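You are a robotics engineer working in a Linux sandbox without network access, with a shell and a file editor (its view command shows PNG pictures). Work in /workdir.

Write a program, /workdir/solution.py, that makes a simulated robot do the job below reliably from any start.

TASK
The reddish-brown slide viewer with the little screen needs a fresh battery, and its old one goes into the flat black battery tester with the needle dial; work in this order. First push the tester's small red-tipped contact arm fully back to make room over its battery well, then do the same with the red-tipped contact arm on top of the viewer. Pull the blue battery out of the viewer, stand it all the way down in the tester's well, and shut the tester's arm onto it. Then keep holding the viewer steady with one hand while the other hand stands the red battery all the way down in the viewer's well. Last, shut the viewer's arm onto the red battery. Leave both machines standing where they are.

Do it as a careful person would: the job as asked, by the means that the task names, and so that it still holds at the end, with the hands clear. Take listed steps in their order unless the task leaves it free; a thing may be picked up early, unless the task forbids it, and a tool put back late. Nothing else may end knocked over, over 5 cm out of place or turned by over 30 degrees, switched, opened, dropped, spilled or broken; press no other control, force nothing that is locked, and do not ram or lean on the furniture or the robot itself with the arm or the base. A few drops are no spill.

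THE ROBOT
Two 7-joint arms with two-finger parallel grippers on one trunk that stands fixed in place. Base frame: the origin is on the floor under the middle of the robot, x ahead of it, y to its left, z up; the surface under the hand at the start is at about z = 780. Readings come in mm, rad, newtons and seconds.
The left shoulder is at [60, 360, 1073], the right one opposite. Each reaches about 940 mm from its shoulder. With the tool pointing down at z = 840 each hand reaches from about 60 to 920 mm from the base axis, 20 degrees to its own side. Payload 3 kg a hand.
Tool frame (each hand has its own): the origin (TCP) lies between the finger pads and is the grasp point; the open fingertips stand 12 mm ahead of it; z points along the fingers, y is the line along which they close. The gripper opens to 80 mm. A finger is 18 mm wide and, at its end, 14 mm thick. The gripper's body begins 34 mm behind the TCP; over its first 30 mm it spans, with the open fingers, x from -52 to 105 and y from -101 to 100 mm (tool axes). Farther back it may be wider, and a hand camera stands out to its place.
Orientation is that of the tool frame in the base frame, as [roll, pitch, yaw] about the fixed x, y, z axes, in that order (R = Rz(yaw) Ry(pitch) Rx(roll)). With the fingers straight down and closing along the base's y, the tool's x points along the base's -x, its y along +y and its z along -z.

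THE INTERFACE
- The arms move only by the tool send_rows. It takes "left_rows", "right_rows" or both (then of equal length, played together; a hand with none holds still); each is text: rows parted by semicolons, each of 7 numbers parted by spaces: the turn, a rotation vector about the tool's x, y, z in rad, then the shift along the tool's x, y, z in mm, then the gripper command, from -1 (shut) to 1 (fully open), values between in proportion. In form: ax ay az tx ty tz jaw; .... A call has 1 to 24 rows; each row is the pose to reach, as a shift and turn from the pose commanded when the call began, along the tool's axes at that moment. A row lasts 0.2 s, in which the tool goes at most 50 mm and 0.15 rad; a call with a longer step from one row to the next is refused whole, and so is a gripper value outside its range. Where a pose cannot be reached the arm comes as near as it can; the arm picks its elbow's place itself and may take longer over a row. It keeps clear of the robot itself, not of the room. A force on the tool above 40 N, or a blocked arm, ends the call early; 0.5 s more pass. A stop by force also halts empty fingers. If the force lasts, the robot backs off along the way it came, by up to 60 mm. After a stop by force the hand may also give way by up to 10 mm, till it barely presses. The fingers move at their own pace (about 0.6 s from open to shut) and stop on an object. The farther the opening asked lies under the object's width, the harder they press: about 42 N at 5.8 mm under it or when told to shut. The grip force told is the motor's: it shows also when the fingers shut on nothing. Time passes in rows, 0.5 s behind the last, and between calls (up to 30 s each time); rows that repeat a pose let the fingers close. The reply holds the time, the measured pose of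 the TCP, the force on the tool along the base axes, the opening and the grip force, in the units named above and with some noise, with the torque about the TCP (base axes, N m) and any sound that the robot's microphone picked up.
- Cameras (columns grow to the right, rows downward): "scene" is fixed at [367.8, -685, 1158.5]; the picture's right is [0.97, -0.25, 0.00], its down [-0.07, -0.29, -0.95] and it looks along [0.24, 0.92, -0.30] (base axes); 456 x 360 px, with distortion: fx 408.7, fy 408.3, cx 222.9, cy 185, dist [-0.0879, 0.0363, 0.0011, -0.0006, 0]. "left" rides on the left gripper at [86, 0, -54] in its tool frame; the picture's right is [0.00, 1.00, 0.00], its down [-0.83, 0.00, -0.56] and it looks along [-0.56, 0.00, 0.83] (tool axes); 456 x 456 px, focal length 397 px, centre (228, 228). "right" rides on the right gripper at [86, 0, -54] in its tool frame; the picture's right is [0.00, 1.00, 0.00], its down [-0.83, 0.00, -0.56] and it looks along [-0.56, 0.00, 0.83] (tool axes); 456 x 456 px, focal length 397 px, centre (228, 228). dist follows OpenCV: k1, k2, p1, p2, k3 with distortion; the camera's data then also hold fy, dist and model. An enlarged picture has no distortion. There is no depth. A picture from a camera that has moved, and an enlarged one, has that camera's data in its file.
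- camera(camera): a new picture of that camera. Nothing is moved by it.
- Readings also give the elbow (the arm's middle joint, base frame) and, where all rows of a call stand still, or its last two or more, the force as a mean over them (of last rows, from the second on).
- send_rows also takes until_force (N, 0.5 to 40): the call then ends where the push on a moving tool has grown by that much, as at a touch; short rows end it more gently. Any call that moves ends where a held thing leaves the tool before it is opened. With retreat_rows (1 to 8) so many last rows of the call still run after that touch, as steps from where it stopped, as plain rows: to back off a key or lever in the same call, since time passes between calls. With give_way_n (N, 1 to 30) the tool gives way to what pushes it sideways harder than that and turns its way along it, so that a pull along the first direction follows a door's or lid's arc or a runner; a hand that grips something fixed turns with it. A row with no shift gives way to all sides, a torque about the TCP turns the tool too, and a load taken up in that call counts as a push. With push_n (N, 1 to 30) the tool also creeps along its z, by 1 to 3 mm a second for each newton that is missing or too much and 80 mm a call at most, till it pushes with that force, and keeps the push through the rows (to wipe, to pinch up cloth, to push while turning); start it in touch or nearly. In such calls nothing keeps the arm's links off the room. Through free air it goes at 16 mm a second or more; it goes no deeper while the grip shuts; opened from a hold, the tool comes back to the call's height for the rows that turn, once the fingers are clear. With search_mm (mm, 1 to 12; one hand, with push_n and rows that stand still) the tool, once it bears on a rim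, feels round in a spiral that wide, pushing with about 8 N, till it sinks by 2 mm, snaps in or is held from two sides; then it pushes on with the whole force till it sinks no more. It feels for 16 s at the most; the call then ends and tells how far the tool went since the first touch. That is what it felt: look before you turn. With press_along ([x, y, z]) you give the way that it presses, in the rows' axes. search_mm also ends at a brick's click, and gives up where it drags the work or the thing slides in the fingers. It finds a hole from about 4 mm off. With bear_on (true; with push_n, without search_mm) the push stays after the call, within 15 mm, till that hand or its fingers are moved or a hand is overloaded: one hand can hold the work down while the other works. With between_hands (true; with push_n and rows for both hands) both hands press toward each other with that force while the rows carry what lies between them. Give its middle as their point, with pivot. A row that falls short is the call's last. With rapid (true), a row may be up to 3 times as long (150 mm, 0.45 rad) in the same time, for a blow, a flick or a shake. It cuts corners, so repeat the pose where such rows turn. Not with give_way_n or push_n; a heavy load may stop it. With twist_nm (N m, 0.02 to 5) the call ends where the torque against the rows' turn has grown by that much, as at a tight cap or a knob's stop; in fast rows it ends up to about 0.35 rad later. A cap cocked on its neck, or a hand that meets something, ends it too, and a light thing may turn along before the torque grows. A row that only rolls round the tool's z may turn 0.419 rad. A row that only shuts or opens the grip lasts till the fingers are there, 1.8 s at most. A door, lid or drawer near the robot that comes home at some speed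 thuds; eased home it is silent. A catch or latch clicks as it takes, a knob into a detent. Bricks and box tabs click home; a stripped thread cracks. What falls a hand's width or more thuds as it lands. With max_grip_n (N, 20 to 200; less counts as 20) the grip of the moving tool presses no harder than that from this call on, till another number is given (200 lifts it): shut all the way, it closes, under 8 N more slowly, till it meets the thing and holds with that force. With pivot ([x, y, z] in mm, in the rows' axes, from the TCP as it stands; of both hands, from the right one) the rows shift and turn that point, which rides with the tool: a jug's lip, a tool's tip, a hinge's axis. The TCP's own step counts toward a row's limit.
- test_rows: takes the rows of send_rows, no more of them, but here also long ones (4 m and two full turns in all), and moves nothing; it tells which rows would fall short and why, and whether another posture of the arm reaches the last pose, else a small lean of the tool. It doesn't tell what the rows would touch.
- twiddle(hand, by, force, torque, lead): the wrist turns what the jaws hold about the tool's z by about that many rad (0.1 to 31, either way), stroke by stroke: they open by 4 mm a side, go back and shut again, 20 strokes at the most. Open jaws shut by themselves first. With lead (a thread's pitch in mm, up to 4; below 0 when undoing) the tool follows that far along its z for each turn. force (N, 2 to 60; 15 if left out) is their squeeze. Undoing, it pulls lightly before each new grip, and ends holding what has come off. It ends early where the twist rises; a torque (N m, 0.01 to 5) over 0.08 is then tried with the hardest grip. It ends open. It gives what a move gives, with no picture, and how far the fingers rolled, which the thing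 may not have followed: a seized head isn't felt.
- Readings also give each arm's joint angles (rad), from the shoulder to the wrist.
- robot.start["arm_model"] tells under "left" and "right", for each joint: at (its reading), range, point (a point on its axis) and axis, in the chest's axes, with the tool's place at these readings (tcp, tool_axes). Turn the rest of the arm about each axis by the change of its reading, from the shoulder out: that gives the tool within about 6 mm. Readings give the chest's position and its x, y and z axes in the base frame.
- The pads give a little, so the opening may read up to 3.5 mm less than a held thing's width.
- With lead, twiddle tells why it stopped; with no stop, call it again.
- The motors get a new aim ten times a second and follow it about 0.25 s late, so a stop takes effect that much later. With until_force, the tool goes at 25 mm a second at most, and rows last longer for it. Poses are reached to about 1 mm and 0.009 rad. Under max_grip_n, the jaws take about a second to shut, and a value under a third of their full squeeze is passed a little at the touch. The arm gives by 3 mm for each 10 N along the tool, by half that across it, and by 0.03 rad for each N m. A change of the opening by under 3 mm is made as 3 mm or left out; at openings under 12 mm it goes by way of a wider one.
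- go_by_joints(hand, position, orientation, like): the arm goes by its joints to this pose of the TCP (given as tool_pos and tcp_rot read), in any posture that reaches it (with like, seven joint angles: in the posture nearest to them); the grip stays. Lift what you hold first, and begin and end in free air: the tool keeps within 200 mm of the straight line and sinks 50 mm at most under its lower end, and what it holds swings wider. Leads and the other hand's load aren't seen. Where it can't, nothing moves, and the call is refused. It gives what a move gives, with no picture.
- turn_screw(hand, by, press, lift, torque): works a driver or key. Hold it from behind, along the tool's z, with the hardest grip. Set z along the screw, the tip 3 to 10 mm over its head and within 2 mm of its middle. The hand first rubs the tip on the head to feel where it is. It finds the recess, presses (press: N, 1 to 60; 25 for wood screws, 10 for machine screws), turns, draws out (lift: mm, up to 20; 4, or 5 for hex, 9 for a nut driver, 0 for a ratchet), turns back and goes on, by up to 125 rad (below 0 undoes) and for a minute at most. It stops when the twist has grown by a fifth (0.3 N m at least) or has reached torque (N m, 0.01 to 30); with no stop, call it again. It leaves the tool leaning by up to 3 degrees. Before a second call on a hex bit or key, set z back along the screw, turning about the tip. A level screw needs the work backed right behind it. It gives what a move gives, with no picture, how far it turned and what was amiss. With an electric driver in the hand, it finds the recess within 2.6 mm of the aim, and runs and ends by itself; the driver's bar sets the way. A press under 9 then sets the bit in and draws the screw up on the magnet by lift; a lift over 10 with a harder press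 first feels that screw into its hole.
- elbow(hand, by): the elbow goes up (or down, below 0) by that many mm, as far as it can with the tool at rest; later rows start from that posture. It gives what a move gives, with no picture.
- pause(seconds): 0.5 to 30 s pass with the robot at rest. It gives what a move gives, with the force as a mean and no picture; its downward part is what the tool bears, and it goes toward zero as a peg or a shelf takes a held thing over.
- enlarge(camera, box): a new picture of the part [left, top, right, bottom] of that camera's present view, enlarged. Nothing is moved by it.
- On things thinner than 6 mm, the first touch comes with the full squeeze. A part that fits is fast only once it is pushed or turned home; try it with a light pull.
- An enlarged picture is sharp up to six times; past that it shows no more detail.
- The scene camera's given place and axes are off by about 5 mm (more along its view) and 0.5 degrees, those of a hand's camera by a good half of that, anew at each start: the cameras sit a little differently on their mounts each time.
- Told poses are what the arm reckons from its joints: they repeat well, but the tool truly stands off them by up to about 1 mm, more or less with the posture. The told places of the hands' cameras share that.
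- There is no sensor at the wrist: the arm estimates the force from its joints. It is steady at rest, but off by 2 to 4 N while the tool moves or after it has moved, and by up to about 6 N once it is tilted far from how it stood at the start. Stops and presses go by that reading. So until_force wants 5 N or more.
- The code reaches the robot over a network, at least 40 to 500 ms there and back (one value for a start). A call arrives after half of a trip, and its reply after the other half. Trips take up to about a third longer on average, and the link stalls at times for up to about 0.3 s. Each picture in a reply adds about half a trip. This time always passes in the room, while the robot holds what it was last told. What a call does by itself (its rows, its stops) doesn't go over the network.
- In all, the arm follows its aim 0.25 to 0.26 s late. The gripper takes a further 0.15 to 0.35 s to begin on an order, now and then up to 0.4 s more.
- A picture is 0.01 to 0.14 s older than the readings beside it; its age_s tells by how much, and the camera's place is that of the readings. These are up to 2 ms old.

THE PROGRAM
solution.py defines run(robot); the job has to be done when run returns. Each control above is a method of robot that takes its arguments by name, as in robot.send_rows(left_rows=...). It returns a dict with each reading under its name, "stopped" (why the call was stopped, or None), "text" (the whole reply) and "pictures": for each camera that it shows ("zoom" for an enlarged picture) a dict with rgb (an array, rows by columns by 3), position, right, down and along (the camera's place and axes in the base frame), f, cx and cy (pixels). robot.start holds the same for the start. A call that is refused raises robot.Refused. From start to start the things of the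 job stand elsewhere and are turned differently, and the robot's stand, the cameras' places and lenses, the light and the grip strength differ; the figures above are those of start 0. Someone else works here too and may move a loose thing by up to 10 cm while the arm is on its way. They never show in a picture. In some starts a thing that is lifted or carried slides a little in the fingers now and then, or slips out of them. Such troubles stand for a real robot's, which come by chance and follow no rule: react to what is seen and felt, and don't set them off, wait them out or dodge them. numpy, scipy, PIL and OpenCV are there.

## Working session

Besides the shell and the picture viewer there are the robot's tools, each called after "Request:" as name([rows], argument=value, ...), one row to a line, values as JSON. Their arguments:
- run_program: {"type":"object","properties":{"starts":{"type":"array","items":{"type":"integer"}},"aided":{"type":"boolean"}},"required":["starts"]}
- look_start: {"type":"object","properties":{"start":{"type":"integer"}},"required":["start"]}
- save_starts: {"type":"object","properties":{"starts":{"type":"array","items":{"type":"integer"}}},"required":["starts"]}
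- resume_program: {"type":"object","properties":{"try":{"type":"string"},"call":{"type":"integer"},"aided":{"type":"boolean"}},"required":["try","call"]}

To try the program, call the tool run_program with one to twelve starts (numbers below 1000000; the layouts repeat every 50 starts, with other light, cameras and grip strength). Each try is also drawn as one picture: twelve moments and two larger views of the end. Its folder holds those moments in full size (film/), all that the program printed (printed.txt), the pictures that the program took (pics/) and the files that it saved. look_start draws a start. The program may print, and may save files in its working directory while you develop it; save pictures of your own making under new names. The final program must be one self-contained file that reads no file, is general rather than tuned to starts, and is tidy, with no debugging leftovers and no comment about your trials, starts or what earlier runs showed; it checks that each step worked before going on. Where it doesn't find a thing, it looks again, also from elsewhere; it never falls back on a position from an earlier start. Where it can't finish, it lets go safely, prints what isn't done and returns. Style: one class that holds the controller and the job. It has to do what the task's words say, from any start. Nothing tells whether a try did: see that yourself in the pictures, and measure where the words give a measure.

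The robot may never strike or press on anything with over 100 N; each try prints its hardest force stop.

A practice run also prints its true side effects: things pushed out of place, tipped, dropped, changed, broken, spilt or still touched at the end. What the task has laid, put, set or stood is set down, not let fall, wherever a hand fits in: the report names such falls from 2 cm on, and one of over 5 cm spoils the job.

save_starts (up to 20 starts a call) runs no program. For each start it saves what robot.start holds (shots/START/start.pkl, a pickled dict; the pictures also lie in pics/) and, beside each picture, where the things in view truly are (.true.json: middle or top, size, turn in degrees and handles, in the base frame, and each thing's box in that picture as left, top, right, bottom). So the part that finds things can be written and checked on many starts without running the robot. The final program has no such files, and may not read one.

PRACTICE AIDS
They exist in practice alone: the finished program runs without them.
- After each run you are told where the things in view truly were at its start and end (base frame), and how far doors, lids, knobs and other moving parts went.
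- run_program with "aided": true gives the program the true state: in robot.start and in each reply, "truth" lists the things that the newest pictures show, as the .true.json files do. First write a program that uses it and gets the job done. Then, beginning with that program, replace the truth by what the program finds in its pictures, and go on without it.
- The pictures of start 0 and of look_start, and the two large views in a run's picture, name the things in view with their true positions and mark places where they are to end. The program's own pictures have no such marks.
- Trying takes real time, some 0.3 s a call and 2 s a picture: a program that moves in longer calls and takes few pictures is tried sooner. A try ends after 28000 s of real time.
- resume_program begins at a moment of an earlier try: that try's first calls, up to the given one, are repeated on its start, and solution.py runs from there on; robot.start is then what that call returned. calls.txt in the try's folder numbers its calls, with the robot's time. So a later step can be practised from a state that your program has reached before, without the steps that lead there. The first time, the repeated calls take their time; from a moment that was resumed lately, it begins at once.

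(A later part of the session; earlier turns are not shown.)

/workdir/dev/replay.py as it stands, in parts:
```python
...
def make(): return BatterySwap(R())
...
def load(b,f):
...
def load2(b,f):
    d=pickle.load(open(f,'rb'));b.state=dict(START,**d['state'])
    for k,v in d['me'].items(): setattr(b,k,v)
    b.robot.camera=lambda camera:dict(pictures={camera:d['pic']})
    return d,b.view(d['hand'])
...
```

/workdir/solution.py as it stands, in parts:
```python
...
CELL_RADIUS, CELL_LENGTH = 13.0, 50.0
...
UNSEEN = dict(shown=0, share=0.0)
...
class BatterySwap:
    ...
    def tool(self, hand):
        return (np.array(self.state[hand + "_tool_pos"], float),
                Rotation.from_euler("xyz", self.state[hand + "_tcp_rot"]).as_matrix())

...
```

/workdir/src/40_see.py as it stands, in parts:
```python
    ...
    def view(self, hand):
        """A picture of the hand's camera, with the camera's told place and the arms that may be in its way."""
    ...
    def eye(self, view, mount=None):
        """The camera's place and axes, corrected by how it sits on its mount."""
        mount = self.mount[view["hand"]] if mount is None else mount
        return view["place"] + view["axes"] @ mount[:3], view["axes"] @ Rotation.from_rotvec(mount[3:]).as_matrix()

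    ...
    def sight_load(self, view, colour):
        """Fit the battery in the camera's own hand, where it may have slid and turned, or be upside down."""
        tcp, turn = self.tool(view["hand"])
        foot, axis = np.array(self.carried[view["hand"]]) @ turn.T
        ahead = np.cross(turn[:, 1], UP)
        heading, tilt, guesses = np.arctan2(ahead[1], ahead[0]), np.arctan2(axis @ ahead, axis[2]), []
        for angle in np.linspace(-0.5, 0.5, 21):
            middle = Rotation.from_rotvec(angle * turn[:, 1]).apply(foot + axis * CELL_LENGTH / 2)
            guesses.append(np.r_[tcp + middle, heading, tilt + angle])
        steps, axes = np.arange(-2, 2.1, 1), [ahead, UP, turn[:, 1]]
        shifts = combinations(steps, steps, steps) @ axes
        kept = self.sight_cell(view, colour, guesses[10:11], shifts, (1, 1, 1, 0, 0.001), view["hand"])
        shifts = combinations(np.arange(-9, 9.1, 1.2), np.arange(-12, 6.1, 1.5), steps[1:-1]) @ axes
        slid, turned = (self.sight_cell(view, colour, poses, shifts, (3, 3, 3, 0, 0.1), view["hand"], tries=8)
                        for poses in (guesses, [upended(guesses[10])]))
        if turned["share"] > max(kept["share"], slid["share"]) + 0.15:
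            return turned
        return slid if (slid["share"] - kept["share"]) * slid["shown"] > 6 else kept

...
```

```bash
cd /workdir; python3 - <<'EOF'
def sub(f,a,b):
    s=open(f).read();assert s.count(a)==1,(f,a,s.count(a));open(f,'w').write(s.replace(a,b))
sub('src/40_see.py','''        """Fit the battery in the camera's own hand, where it may have slid and turned, or be upside down."""
        tcp, turn = self.tool(view["hand"])
        foot, axis = np.array(self.carried[view["hand"]]) @ turn.T
''','''        """Fit the battery in the camera's own hand, unless seen end-on; it may have slid, turned or be upside down."""
        tcp, turn = self.tool(view["hand"])
        foot, axis = np.array(self.carried[view["hand"]]) @ turn.T
        if np.linalg.norm(np.cross(self.eye(view)[0] - tcp - foot, axis)) < 2.2 * CELL_RADIUS:
            return UNSEEN
''')
EOF
./mk.sh; awk 'length>120' solution.py; diff dev/solution_037.py solution.py; cd dev; export OMP_NUM_THREADS=1; cat > t_ends9.py <<'EOF'
from replay import *
D=pickle.load(open('/tmp/e5_0.pkl','rb'))+pickle.load(open('/tmp/e5_1.pkl','rb'))
rad=[]
for r in D:
    if r['kind']!='held': continue
    b=make();d,v=load2(b,'/workdir/runs/'+r['f']);tcp,turn=b.tool(d['hand']);foot,axis=np.array(b.carried[d['hand']])@turn.T
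    rad.append((round(np.linalg.norm(np.cross(b.eye(v)[0]-tcp-foot,axis)),1),r['f']))
for x in sorted(rad)[:9]: print(x)
EOF
python3 t_ends9.py; python3 t_517.py | grep -v "shown\|--"; python3 t_517b.py | head -6; cat topple.py; cat ../mk.sh
```

```text
171c171
<     return np.r_[pose[:4], np.pi - pose[4]]
---
>     return np.r_[pose[:3], pose[3] + np.pi, np.pi - pose[4]]
224a225,229
> def best_fit(fits, enough=35):
>     """The fit with the greatest share; one of which less than enough shows counts for less."""
>     return max(fits, key=lambda fit: fit["share"] * min(fit["shown"], enough), default=UNSEEN)
> 
> 
527,529c532,534
<         """Ways to put the carried battery on a free patch of the table, as near upright as the grip allows."""
<         foot, axis = self.carried[hand]
<         x, y, heading = self.random.uniform((450, -250, 0), (620, 250, 2 * np.pi), (1000, 3)).T
---
>         """Ways to put the carried battery down in line with the tester, as near upright as the grip allows."""
>         (foot, axis), line = self.carried[hand], self.machine["tester"][0]
>         x, y, heading = self.random.uniform((line - 90, -250, 0), (line + 50, 250, 2 * np.pi), (1000, 3)).T
869,870c874
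<         fits = [fit for fit in fits if fit["at_well"] > 8]
<         return max(fits, key=lambda fit: fit["share"] * min(fit["shown"], 40), default=UNSEEN)
---
>         return best_fit((fit for fit in fits if fit["at_well"] > 8), 40)
914c918
<         return max((self.refine(view, figure, pose, pose, spread, own) for pose in poses), key=lambda fit: fit["share"])
---
>         return best_fit(self.refine(view, figure, pose, pose, spread, own) for pose in poses)
917,921c921,925
<         """Fit a battery that lies close to a pose, or stands there on either end."""
<         steps, lying = np.arange(-12, 12.1, 1.5), lies(near)
<         guesses = near + np.outer(np.linspace(-0.3, 0.3, 7), [0, 0, 0, 1, 0]) if lying else [near, upended(near)]
<         return self.sight_cell(view, colour, guesses, combinations(steps, steps, [0]), (4, 4, 0.5, 0.1 * lying, 0),
<                                tries=2)
---
>         """Fit a battery that stands or lies close to a pose, either way round."""
>         steps, lying = np.arange(-15, 15.1, 1.5), lies(near)
>         swivels = np.outer(np.linspace(-0.3, 0.3, 7) if lying else [0], [0, 0, 0, 1, 0])
>         return best_fit(self.sight_cell(view, colour, pose + swivels, combinations(steps, steps, [0]),
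>                                         (4, 4, 0.5, 0.1 * lying, 0), tries=2) for pose in (near, upended(near)))
929c933
<         """Fit the battery in the camera's own hand, where it may have slid and turned, or be upside down."""
---
>         """Fit the battery in the camera's own hand, unless seen end-on; it may have slid, turned or be upside down."""
931a936,937
>         if np.linalg.norm(np.cross(self.eye(view)[0] - tcp - foot, axis)) < 2.2 * CELL_RADIUS:
>             return UNSEEN
941,942c947,950
<         guesses.append(upended(guesses[10]))
<         slid = self.sight_cell(view, colour, guesses, shifts, (3, 3, 3, 0, 0.1), view["hand"], tries=8)
---
>         slid, turned = (self.sight_cell(view, colour, poses, shifts, (3, 3, 3, 0, 0.1), view["hand"], tries=8)
>                         for poses in (guesses, [upended(guesses[10])]))
>         if turned["share"] > max(kept["share"], slid["share"]) + 0.15:
>             return turned
987,988c995
<         fits = [fit for fit in fits if self.vividness(view, colour, fit["pose"]) > VIVID[colour]]
<         return max(fits, key=lambda fit: fit["share"] * min(fit["shown"], 35), default=UNSEEN)
---
>         return best_fit(fit for fit in fits if self.vividness(view, colour, fit["pose"]) > VIVID[colour])
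(np.float64(18.1), '036_start364/27_right_set_down.pkl')
(np.float64(19.3), '036_start366/33_left_set_down.pkl')
(np.float64(21.7), '036_start363/69_right_set_down.pkl')
(np.float64(22.3), '036_start363/27_right_set_down.pkl')
(np.float64(23.2), '036_start363/85_right_set_down.pkl')
(np.float64(36.6), '029_start40/25_right_lower.pkl')
(np.float64(36.8), '031_start92/24_right_lower.pkl')
(np.float64(36.9), '031_start92/23_right_lower.pkl')
(np.float64(37.0), '029_start40/24_right_lower.pkl')
mount [ 0.233  0.215  0.706  0.004 -0.001 -0.001] [635.04  191.281 780.     -1.569]
100 [636.066 191.367 925.546] upright True (array([-21.901,   0.124,  40.136]), array([ 0.563, -0.003, -0.826]))
102 [636.61  190.797 871.17 ] upright False (array([-20.075,  -0.104,  41.92 ]), array([ 0.517, -0.003, -0.856]))
105 [636.115 190.776 925.068] upright False (array([-20.075,  -0.104,  41.92 ]), array([ 0.517, -0.003, -0.856]))
mount [ 0.233  0.215  0.706  0.004 -0.001 -0.001] [635.04  191.281 780.     -1.569]
edge [457.526 210.49  780.   ]
edge [453.795 -16.48  780.   ]
seek shown  63 share 0.83 [463.55  95.47 791.73   6.07   1.57]
119 wrong shown  63 share 0.85 [463.56  95.47 791.63  12.35   1.57] | right shown  63 share 0.85 [463.56  95.47 791.63   6.07   1.57]
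121 wrong shown  66 share 0.81 [463.09  95.79 791.86  12.35   1.57] | right shown  66 share 0.81 [463.08  95.79 791.89   6.07   1.57]

_ins=B_.insert;DONE=set();RNG=np.random.default_rng()
def _ins2(self,hand,colour,name):
    if colour not in DONE and self.carried[hand]:
        DONE.add(colour);self.let_go()
        foot,axis=self.carried[hand]
        x,y,heading=RNG.uniform((450,-330,0),(720,280,2*np.pi),(900,3)).T
        lean,tilt=np.arctan2(axis[0],-axis[2]),0.7
        turns=attitude(heading,lean-np.copysign(tilt,lean),np.pi)
        spots=np.c_[x,y,np.full(len(x),TABLE+rest_height(tilt)+2)]
        room=self.room_gaps(spots[:,None],np.zeros(1),lambda o,p:o=='table')
        ways=self.feasible(hand,turns,from_above(spots-turns@(foot+axis*25)),RNG.uniform(0,30,len(x))+.3*np.abs(room-50),lambda o,p:o=='table',0.15,56)
        if ways and self.take_up(ways[0]) and self.carried[hand]:
            self.follow(hand,[ways[0]['path'][-1]],step=8);self.release(hand,56,ways[0]['path'][0,2])
            log(self,'TOPPLED',colour,fmt(ways[0]['path'][-1]))
            return False
    return _ins(self,hand,colour,name)
B_.insert=_ins2
#!/bin/bash
cd /workdir; cat src/*.py "$@" > solution.py; python3 -m py_compile solution.py
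```

```bash
cd /workdir; sed -i 's/x,y,heading=RNG.uniform((450,-330,0),(720,280,2\*np.pi),(900,3)).T/L=self.machine["tester"][0];x,y,heading=RNG.uniform((L-110,-330,0),(L+110,280,2*np.pi),(900,3)).T/' dev/topple.py; grep -n "x,y,heading" dev/topple.py; cp solution.py dev/solution_039clean.py; ./mk.sh dev/aid.py dev/topple.py; python3 - <<'EOF'
import json,glob,collections
c=collections.defaultdict(list)
for s in range(50):
    for f in glob.glob(f'/workdir/shots/{s}/pics/*.true.json'):
        T=json.load(open(f));T=T['things'] if isinstance(T,dict) else T
        t=[t for t in T if t['name']=='battery tester']
        if t: c[round(t[0]['centre'][0])].append(s);break
print(dict(c))
EOF
```

```text
7:        L=self.machine["tester"][0];x,y,heading=RNG.uniform((L-110,-330,0),(L+110,280,2*np.pi),(900,3)).T
{630: [0, 11, 17, 23, 32], 580: [1, 2, 3, 4, 5, 6, 8, 9, 10, 12, 13, 14, 16, 19, 20, 21, 22, 24, 25, 26, 27, 28, 29, 30, 31, 33, 34, 35, 36, 37, 38, 39], 680: [7]}
```

Request:
run_program(starts=[357,517,361,373,382,350,371,390], aided=true)

```text
start 357: the program ran to its end; ended at 358 s after 186 calls; force stops 0; side effects: none; picture: runs/039_start357/film.png
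truly, at the start (base frame, mm): tester contact arm middle [677.0, 240.0, 846.0], turned to -0.0 degrees (shut 0.0, open 100.0); viewer contact arm middle [685.0, -142.0, 877.0], turned to 1.8 degrees (shut 0.0, open 100.0); battery middle [691.0, -147.0, 850.0], turned 50.0 degrees; tester well top [685.0, 240.0, 795.0], turned -90.0 degrees; slide viewer middle [703.0, -104.0, 827.0], turned -130.0 degrees; battery middle [722.0, 143.0, 805.0], turned -52.0 degrees; viewer battery well top [691.0, -147.0, 825.0], turned -130.0 degrees; test key middle [660.0, 302.0, 824.0], slid to -0.0 (shut 0.0, open 4.0); battery tester middle [680.0, 280.0, 812.0], turned -90.0 degrees; viewer switch middle [639.0, -102.0, 816.0], turned to 0.0 degrees (shut 0.0, open 60.0); old statement middle [822.0, 260.0, 780.0], turned -92.0 degrees
truly, at the end (base frame, mm): tester contact arm middle [680.0, 240.0, 847.0], turned to 1.4 degrees (shut 0.0, open 100.0); viewer contact arm middle [687.0, -141.0, 877.0], turned to 1.6 degrees (shut 0.0, open 100.0); battery middle [688.0, 241.0, 820.0], turned 151.0 degrees; tester well top [688.0, 240.0, 795.0], turned -88.0 degrees; slide viewer middle [705.0, -103.0, 827.0], turned -129.0 degrees; battery middle [692.0, -145.0, 850.0], turned -81.0 degrees; viewer battery well top [692.0, -146.0, 825.0], turned -129.0 degrees; stamp pad middle [650.0, 650.0, 787.0], turned 90.0 degrees
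truly, parts that move: tester contact arm turns from 0 (shut) to 100 (open) degrees: -0 at the start, -0 to 100 on the way, 1.4 at the end; viewer contact arm turns from 0 (shut) to 100 (open) degrees: 1.8 at the start, 1.1 to 100 on the way, 1.6 at the end; test key slides from 0 (shut) to 4 (open) mm: -0 at the start, -0 to -0 on the way, -0 at the end; viewer switch turns from 0 (shut) to 60 (open) degrees: 0 at the start, 0 to 0 on the way, 0 at the end; tare key slides from 0 (shut) to 4 (open) mm: -0 at the start, -0 to -0 on the way, -0 at the end; repeat switch slides from 0 (shut) to 30 (open) mm: 0 at the start, 0 to 0 on the way, 0 at the end; sorting table left drawer slides from 0 (shut) to 288 (open) mm: 0 at the start, 0 to 0 on the way, 0 at the end

start 517: the program ran to its end; ended at 263 s after 102 calls; force stops 0; side effects: none; picture: runs/039_start517/film.png
truly, at the start (base frame, mm): tester contact arm middle [627.0, 190.0, 846.0], turned to -0.0 degrees (shut 0.0, open 100.0); viewer contact arm middle [662.0, -47.0, 877.0], turned to 1.8 degrees (shut 0.0, open 100.0); battery middle [660.0, -54.0, 850.0], turned -9.0 degrees; tester well top [635.0, 190.0, 795.0], turned -90.0 degrees; slide viewer middle [704.0, -44.0, 827.0], turned 171.0 degrees; battery middle [546.0, -32.0, 805.0], turned -172.0 degrees; viewer battery well top [660.0, -54.0, 825.0], turned 171.0 degrees; test key middle [610.0, 252.0, 824.0], slid to -0.0 (shut 0.0, open 4.0); battery tester middle [630.0, 230.0, 812.0], turned -90.0 degrees; book plate middle [772.0, 385.0, 780.0], turned -88.0 degrees; old statement middle [772.0, 210.0, 780.0], turned -92.0 degrees; tare key middle [752.0, 536.0, 805.0], slid to -0.0 (shut 0.0, open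 4.0); rechargeable battery middle [850.0, -290.0, 805.0], turned -71.0 degrees; rechargeable battery middle [850.0, -335.0, 805.0], turned -180.0 degrees; stamp pad middle [600.0, 600.0, 787.0], turned 90.0 degrees; battery middle [850.0, -380.0, 805.0], turned -157.0 degrees
truly, at the end (base frame, mm): tester contact arm middle [665.0, 191.0, 873.0], turned to 100.0 degrees (shut 0.0, open 100.0); viewer contact arm middle [657.0, -81.0, 903.0], turned to 100.0 degrees (shut 0.0, open 100.0); battery middle [750.0, 67.0, 793.0], turned 157.0 degrees; tester well top [639.0, 189.0, 795.0], turned -88.0 degrees; slide viewer middle [705.0, -44.0, 827.0], turned 171.0 degrees; battery middle [546.0, -32.0, 805.0], turned -172.0 degrees; viewer battery well top [662.0, -55.0, 825.0], turned 171.0 degrees; stamp pad middle [600.0, 600.0, 787.0], turned 90.0 degrees; test key middle [611.0, 250.0, 824.0], slid to -0.0 (shut 0.0, open 4.0); battery tester middle [632.0, 229.0, 812.0], turned -88.0 degrees
truly, parts that move: tester contact arm turns from 0 (shut) to 100 (open) degrees: -0 at the start, -0 to 100 on the way, 100 at the end; viewer contact arm turns from 0 (shut) to 100 (open) degrees: 1.8 at the start, 1.8 to 100 on the way, 100 at the end; test key slides from 0 (shut) to 4 (open) mm: -0 at the start, -0 to -0 on the way, -0 at the end; tare key slides from 0 (shut) to 4 (open) mm: -0 at the start, -0 to -0 on the way, -0 at the end; sorting table left drawer slides from 0 (shut) to 288 (open) mm: 0 at the start, 0 to 0 on the way, 0 at the end; viewer switch turns from 0 (shut) to 60 (open) degrees: 0 at the start, 0 to 0 on the way, 0 at the end; sorting table middle drawer slides from 0 (shut) to 288 (open) mm: 0 at the start, 0 to 0 on the way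, 0 at the end; seal press lever turns from 0 (shut) to 36 (open) degrees: -0 at the start, -0 to -0 on the way, -0 at the end
Stopped: the blue battery would not go into the tester. Not done: move the blue battery into the tester; shut the tester's contact arm; stand the red battery in the viewer; shut the viewer's contact arm.

start 361: the program ran to its end; ended at 456 s after 247 calls; force stops 0; side effects: none; picture: runs/039_start361/film.png
truly, at the start (base frame, mm): tester contact arm middle [627.0, 90.0, 846.0], turned to -0.0 degrees (shut 0.0, open 100.0); viewer contact arm middle [459.0, -102.0, 877.0], turned to 1.8 degrees (shut 0.0, open 100.0); battery middle [458.0, -110.0, 850.0], turned -11.0 degrees; tester well top [635.0, 90.0, 795.0], turned -90.0 degrees; slide viewer middle [502.0, -101.0, 827.0], turned 169.0 degrees; battery middle [544.0, 107.0, 805.0], turned 34.0 degrees; viewer battery well top [458.0, -110.0, 825.0], turned 169.0 degrees; test key middle [610.0, 152.0, 824.0], slid to -0.0 (shut 0.0, open 4.0); battery tester middle [630.0, 130.0, 812.0], turned -90.0 degrees; sorting table middle drawer middle [661.0, -250.0, 683.0], slid to 0.0 (shut 0.0, open 288.0); book plate middle [772.0, 285.0, 780.0], turned -88.0 degrees; rechargeable battery middle [850.0, -390.0, 805.0], turned -71.0 degrees; old statement middle [772.0, 110.0, 780.0], turned -92.0 degrees; tare key middle [752.0, 436.0, 805.0], slid to -0.0 (shut 0.0, open 4.0); rechargeable battery middle [850.0, -435.0, 805.0], turned -180.0 degrees; stamp pad middle [600.0, 500.0, 787.0], turned 90.0 degrees
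truly, at the end (base frame, mm): tester contact arm middle [628.0, 91.0, 847.0], turned to 1.5 degrees (shut 0.0, open 100.0); viewer contact arm middle [459.0, -104.0, 877.0], turned to 1.4 degrees (shut 0.0, open 100.0); battery middle [636.0, 91.0, 820.0], turned 24.0 degrees; tester well top [635.0, 91.0, 795.0], turned -90.0 degrees; slide viewer middle [501.0, -102.0, 827.0], turned 170.0 degrees; battery middle [457.0, -112.0, 850.0], turned -179.0 degrees; viewer battery well top [458.0, -112.0, 825.0], turned 170.0 degrees; stamp pad middle [600.0, 500.0, 787.0], turned 90.0 degrees
truly, parts that move: tester contact arm turns from 0 (shut) to 100 (open) degrees: -0 at the start, -0 to 100 on the way, 1.5 at the end; viewer contact arm turns from 0 (shut) to 100 (open) degrees: 1.8 at the start, 1.2 to 100 on the way, 1.4 at the end; test key slides from 0 (shut) to 4 (open) mm: -0 at the start, -0 to -0 on the way, -0 at the end; sorting table middle drawer slides from 0 (shut) to 288 (open) mm: 0 at the start, 0 to 0 on the way, 0 at the end; tare key slides from 0 (shut) to 4 (open) mm: -0 at the start, -0 to -0 on the way, -0 at the end; sorting table left drawer slides from 0 (shut) to 288 (open) mm: 0 at the start, 0 to 0 on the way, 0 at the end; viewer switch turns from 0 (shut) to 60 (open) degrees: 0 at the start, 0 to 0 on the way, 0 at the end

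start 373: the program ran to its end; ended at 330 s after 176 calls; force stops 0; side effects: none; picture: runs/039_start373/film.png
truly, at the start (base frame, mm): tester contact arm middle [627.0, 140.0, 846.0], turned to -0.0 degrees (shut 0.0, open 100.0); viewer contact arm middle [651.0, -111.0, 877.0], turned to 1.8 degrees (shut 0.0, open 100.0); battery middle [657.0, -115.0, 850.0], turned 51.0 degrees; tester well top [635.0, 140.0, 795.0], turned -90.0 degrees; slide viewer middle [669.0, -72.0, 827.0], turned -129.0 degrees; battery middle [607.0, 71.0, 805.0], turned -103.0 degrees; viewer battery well top [657.0, -115.0, 825.0], turned -129.0 degrees; viewer switch middle [605.0, -70.0, 816.0], turned to 0.0 degrees (shut 0.0, open 60.0); test key middle [610.0, 202.0, 824.0], slid to -0.0 (shut 0.0, open 4.0); battery tester middle [630.0, 180.0, 812.0], turned -90.0 degrees; book plate middle [772.0, 335.0, 780.0], turned -88.0 degrees; tare key middle [752.0, 486.0, 805.0], slid to -0.0 (shut 0.0, open 4.0); stamp pad middle [600.0, 550.0, 787.0], turned 90.0 degrees; old statement middle [772.0, 160.0, 780.0], turned -92.0 degrees; letter scale middle [820.0, 530.0, 794.0], turned -95.0 degrees
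truly, at the end (base frame, mm): tester contact arm middle [632.0, 140.0, 847.0], turned to 1.4 degrees (shut 0.0, open 100.0); viewer contact arm middle [652.0, -111.0, 877.0], turned to 1.4 degrees (shut 0.0, open 100.0); battery middle [640.0, 140.0, 820.0], turned 114.0 degrees; tester well top [639.0, 140.0, 795.0], turned -88.0 degrees; slide viewer middle [670.0, -72.0, 827.0], turned -129.0 degrees; battery middle [659.0, -115.0, 850.0], turned -15.0 degrees; viewer battery well top [658.0, -115.0, 825.0], turned -129.0 degrees; test key middle [612.0, 201.0, 824.0], slid to -0.0 (shut 0.0, open 4.0)
truly, parts that move: tester contact arm turns from 0 (shut) to 100 (open) degrees: -0 at the start, -0 to 100 on the way, 1.4 at the end; viewer contact arm turns from 0 (shut) to 100 (open) degrees: 1.8 at the start, 1.2 to 100 on the way, 1.4 at the end; viewer switch turns from 0 (shut) to 60 (open) degrees: 0 at the start, 0 to 0 on the way, 0 at the end; test key slides from 0 (shut) to 4 (open) mm: -0 at the start, -0 to -0 on the way, -0 at the end; tare key slides from 0 (shut) to 4 (open) mm: -0 at the start, -0 to -0 on the way, -0 at the end; sorting table left drawer slides from 0 (shut) to 288 (open) mm: 0 at the start, 0 to 0 on the way, 0 at the end

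start 382: the program ran to its end; ended at 428 s after 236 calls; force stops 0; side effects: none; picture: runs/039_start382/film.png
truly, at the start (base frame, mm): tester contact arm middle [627.0, 140.0, 846.0], turned to -0.0 degrees (shut 0.0, open 100.0); viewer contact arm middle [619.0, -26.0, 877.0], turned to 1.8 degrees (shut 0.0, open 100.0); battery middle [616.0, -33.0, 850.0], turned -23.0 degrees; tester well top [635.0, 140.0, 795.0], turned -90.0 degrees; slide viewer middle [660.0, -33.0, 827.0], turned 157.0 degrees; battery middle [462.0, 199.0, 805.0], turned 180.0 degrees; viewer battery well top [616.0, -33.0, 825.0], turned 157.0 degrees; test key middle [610.0, 202.0, 824.0], slid to -0.0 (shut 0.0, open 4.0); battery tester middle [630.0, 180.0, 812.0], turned -90.0 degrees; stamp pad middle [600.0, 550.0, 787.0], turned 90.0 degrees; sorting table middle drawer middle [661.0, -200.0, 683.0], slid to 0.0 (shut 0.0, open 288.0); book plate middle [772.0, 335.0, 780.0], turned -88.0 degrees; tare key middle [752.0, 486.0, 805.0], slid to -0.0 (shut 0.0, open 4.0); rechargeable battery middle [850.0, -340.0, 805.0], turned -71.0 degrees; sorting table left drawer middle [661.0, 307.0, 683.0], slid to 0.0 (shut 0.0, open 288.0); old statement middle [772.0, 160.0, 780.0], turned -92.0 degrees
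truly, at the end (base frame, mm): tester contact arm middle [632.0, 139.0, 847.0], turned to 1.4 degrees (shut 0.0, open 100.0); viewer contact arm middle [618.0, -27.0, 877.0], turned to 1.4 degrees (shut 0.0, open 100.0); battery middle [639.0, 140.0, 820.0], turned 89.0 degrees; tester well top [639.0, 139.0, 795.0], turned -87.0 degrees; slide viewer middle [660.0, -33.0, 827.0], turned 158.0 degrees; battery middle [615.0, -35.0, 850.0], turned -88.0 degrees; viewer battery well top [616.0, -34.0, 825.0], turned 158.0 degrees; test key middle [611.0, 200.0, 824.0], slid to -0.0 (shut 0.0, open 4.0)
truly, parts that move: tester contact arm turns from 0 (shut) to 100 (open) degrees: -0 at the start, -0 to 100 on the way, 1.4 at the end; viewer contact arm turns from 0 (shut) to 100 (open) degrees: 1.8 at the start, 1.3 to 100 on the way, 1.4 at the end; test key slides from 0 (shut) to 4 (open) mm: -0 at the start, -0 to -0 on the way, -0 at the end; sorting table middle drawer slides from 0 (shut) to 288 (open) mm: 0 at the start, 0 to 0 on the way, 0 at the end; tare key slides from 0 (shut) to 4 (open) mm: -0 at the start, -0 to -0 on the way, -0 at the end; sorting table left drawer slides from 0 (shut) to 288 (open) mm: 0 at the start, 0 to 0 on the way, 0 at the end; viewer switch turns from 0 (shut) to 60 (open) degrees: 0 at the start, 0 to 0 on the way, 0 at the end

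start 350: the program ran to its end; ended at 410 s after 220 calls; force stops 0; side effects: none; picture: runs/039_start350/film.png
truly, at the start (base frame, mm): tester contact arm middle [627.0, 90.0, 846.0], turned to -0.0 degrees (shut 0.0, open 100.0); viewer contact arm middle [630.0, -75.0, 877.0], turned to 1.8 degrees (shut 0.0, open 100.0); battery middle [637.0, -78.0, 850.0], turned 69.0 degrees; tester well top [635.0, 90.0, 795.0], turned -90.0 degrees; slide viewer middle [636.0, -33.0, 827.0], turned -111.0 degrees; battery middle [545.0, -213.0, 805.0], turned -114.0 degrees; viewer battery well top [637.0, -78.0, 825.0], turned -111.0 degrees; test key middle [610.0, 152.0, 824.0], slid to -0.0 (shut 0.0, open 4.0); battery tester middle [630.0, 130.0, 812.0], turned -90.0 degrees; old statement middle [772.0, 110.0, 780.0], turned -92.0 degrees; book plate middle [772.0, 285.0, 780.0], turned -88.0 degrees; rechargeable battery middle [850.0, -390.0, 805.0], turned -71.0 degrees; tare key middle [752.0, 436.0, 805.0], slid to -0.0 (shut 0.0, open 4.0); rechargeable battery middle [850.0, -435.0, 805.0], turned -180.0 degrees; staple strip middle [915.0, -280.0, 783.0], turned -90.0 degrees; rubber stamp middle [925.0, -170.0, 819.0], turned -90.0 degrees
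truly, at the end (base frame, mm): tester contact arm middle [631.0, 90.0, 847.0], turned to 1.4 degrees (shut 0.0, open 100.0); viewer contact arm middle [632.0, -73.0, 877.0], turned to 1.7 degrees (shut 0.0, open 100.0); battery middle [639.0, 91.0, 820.0], turned 37.0 degrees; tester well top [638.0, 90.0, 795.0], turned -88.0 degrees; slide viewer middle [637.0, -31.0, 827.0], turned -111.0 degrees; battery middle [640.0, -76.0, 850.0], turned 46.0 degrees; viewer battery well top [639.0, -76.0, 825.0], turned -111.0 degrees
truly, parts that move: tester contact arm turns from 0 (shut) to 100 (open) degrees: -0 at the start, -0 to 100 on the way, 1.4 at the end; viewer contact arm turns from 0 (shut) to 100 (open) degrees: 1.8 at the start, 1.2 to 100 on the way, 1.7 at the end; test key slides from 0 (shut) to 4 (open) mm: -0 at the start, -0 to -0 on the way, -0 at the end; tare key slides from 0 (shut) to 4 (open) mm: -0 at the start, -0 to -0 on the way, -0 at the end; viewer switch turns from 0 (shut) to 60 (open) degrees: 0 at the start, 0 to 0 on the way, 0 at the end; sorting table left drawer slides from 0 (shut) to 288 (open) mm: 0 at the start, 0 to 0 on the way, 0 at the end; seal press lever turns from 0 (shut) to 36 (open) degrees: -0 at the start, -0 to -0 on the way, -0 at the end

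start 371: the program ran to its end; ended at 666 s after 359 calls; force stops 0; side effects: none; picture: runs/039_start371/film.png
truly, at the start (base frame, mm): tester contact arm middle [577.0, 90.0, 846.0], turned to -0.0 degrees (shut 0.0, open 100.0); viewer contact arm middle [706.0, -84.0, 877.0], turned to 1.8 degrees (shut 0.0, open 100.0); battery middle [699.0, -85.0, 850.0], turned -79.0 degrees; tester well top [585.0, 90.0, 795.0], turned -90.0 degrees; slide viewer middle [724.0, -122.0, 827.0], turned 101.0 degrees; battery middle [460.0, 87.0, 805.0], turned 146.0 degrees; viewer battery well top [699.0, -85.0, 825.0], turned 101.0 degrees; test key middle [560.0, 152.0, 824.0], slid to -0.0 (shut 0.0, open 4.0); battery tester middle [580.0, 130.0, 812.0], turned -90.0 degrees; rechargeable battery middle [800.0, -390.0, 805.0], turned -71.0 degrees; old statement middle [722.0, 110.0, 780.0], turned -92.0 degrees; book plate middle [722.0, 285.0, 780.0], turned -88.0 degrees; rechargeable battery middle [800.0, -435.0, 805.0], turned -180.0 degrees; staple strip middle [865.0, -280.0, 783.0], turned -90.0 degrees; rubber stamp middle [875.0, -170.0, 819.0], turned -90.0 degrees; staple strip middle [865.0, -315.0, 783.0], turned -83.0 degrees
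truly, at the end (base frame, mm): tester contact arm middle [578.0, 91.0, 847.0], turned to 1.4 degrees (shut 0.0, open 100.0); viewer contact arm middle [707.0, -87.0, 877.0], turned to 1.4 degrees (shut 0.0, open 100.0); battery middle [586.0, 92.0, 820.0], turned 132.0 degrees; tester well top [586.0, 91.0, 795.0], turned -90.0 degrees; slide viewer middle [724.0, -125.0, 827.0], turned 101.0 degrees; battery middle [698.0, -88.0, 850.0], turned 11.0 degrees; viewer battery well top [700.0, -88.0, 825.0], turned 101.0 degrees; stamp pad middle [550.0, 500.0, 787.0], turned 90.0 degrees; test key middle [561.0, 153.0, 824.0], slid to -0.0 (shut 0.0, open 4.0)
truly, parts that move: tester contact arm turns from 0 (shut) to 100 (open) degrees: -0 at the start, -0 to 100 on the way, 1.4 at the end; viewer contact arm turns from 0 (shut) to 100 (open) degrees: 1.8 at the start, 1.2 to 100 on the way, 1.4 at the end; test key slides from 0 (shut) to 4 (open) mm: -0 at the start, -0 to -0 on the way, -0 at the end; tare key slides from 0 (shut) to 4 (open) mm: -0 at the start, -0 to -0 on the way, -0 at the end; viewer switch turns from 0 (shut) to 60 (open) degrees: 0 at the start, 0 to 0 on the way, 0 at the end; sorting table left drawer slides from 0 (shut) to 288 (open) mm: 0 at the start, 0 to 0 on the way, 0 at the end; sorting table middle drawer slides from 0 (shut) to 288 (open) mm: 0 at the start, 0 to 0 on the way, 0 at the end; repeat switch slides from 0 (shut) to 30 (open) mm: 0 at the start, 0 to 0 on the way, 0 at the end

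start 390: the program ran to its end; ended at 420 s after 213 calls; force stops 0; side effects: none; picture: runs/039_start390/film.png
truly, at the start (base frame, mm): tester contact arm middle [577.0, 140.0, 846.0], turned to -0.0 degrees (shut 0.0, open 100.0); viewer contact arm middle [696.0, -214.0, 877.0], turned to 1.8 degrees (shut 0.0, open 100.0); battery middle [703.0, -214.0, 850.0], turned 96.0 degrees; tester well top [585.0, 140.0, 795.0], turned -90.0 degrees; slide viewer middle [682.0, -175.0, 827.0], turned -84.0 degrees; battery middle [499.0, 78.0, 805.0], turned 158.0 degrees; viewer battery well top [703.0, -214.0, 825.0], turned -84.0 degrees; viewer switch middle [635.0, -218.0, 816.0], turned to 0.0 degrees (shut 0.0, open 60.0); battery tester middle [580.0, 180.0, 812.0], turned -90.0 degrees; book plate middle [722.0, 335.0, 780.0], turned -88.0 degrees; old statement middle [722.0, 160.0, 780.0], turned -92.0 degrees; tare key middle [702.0, 486.0, 805.0], slid to -0.0 (shut 0.0, open 4.0); record card middle [850.0, 335.0, 780.0], turned -90.0 degrees; seed envelope middle [850.0, 160.0, 780.0], turned -89.0 degrees; rechargeable battery middle [800.0, -340.0, 805.0], turned -71.0 degrees; rechargeable battery middle [800.0, -385.0, 805.0], turned -180.0 degrees
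truly, at the end (base frame, mm): tester contact arm middle [579.0, 140.0, 847.0], turned to 1.6 degrees (shut 0.0, open 100.0); viewer contact arm middle [696.0, -211.0, 877.0], turned to 1.4 degrees (shut 0.0, open 100.0); battery middle [587.0, 141.0, 820.0], turned 124.0 degrees; tester well top [586.0, 140.0, 795.0], turned -89.0 degrees; slide viewer middle [682.0, -171.0, 827.0], turned -84.0 degrees; battery middle [703.0, -210.0, 850.0], turned -56.0 degrees; viewer battery well top [703.0, -210.0, 825.0], turned -84.0 degrees; stamp pad middle [550.0, 550.0, 787.0], turned 90.0 degrees; viewer switch middle [635.0, -215.0, 816.0], turned to 0.0 degrees (shut 0.0, open 60.0); battery tester middle [581.0, 180.0, 812.0], turned -89.0 degrees
truly, parts that move: tester contact arm turns from 0 (shut) to 100 (open) degrees: -0 at the start, -0 to 100 on the way, 1.6 at the end; viewer contact arm turns from 0 (shut) to 100 (open) degrees: 1.8 at the start, 1.2 to 100 on the way, 1.4 at the end; viewer switch turns from 0 (shut) to 60 (open) degrees: 0 at the start, 0 to 0 on the way, 0 at the end; tare key slides from 0 (shut) to 4 (open) mm: -0 at the start, -0 to -0 on the way, -0 at the end; test key slides from 0 (shut) to 4 (open) mm: -0 at the start, -0 to -0 on the way, -0 at the end; sorting table left drawer slides from 0 (shut) to 288 (open) mm: 0 at the start, 0 to 0 on the way, 0 at the end; repeat switch slides from 0 (shut) to 30 (open) mm: 0 at the start, 0 to 0 on the way, 0 at the end
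```

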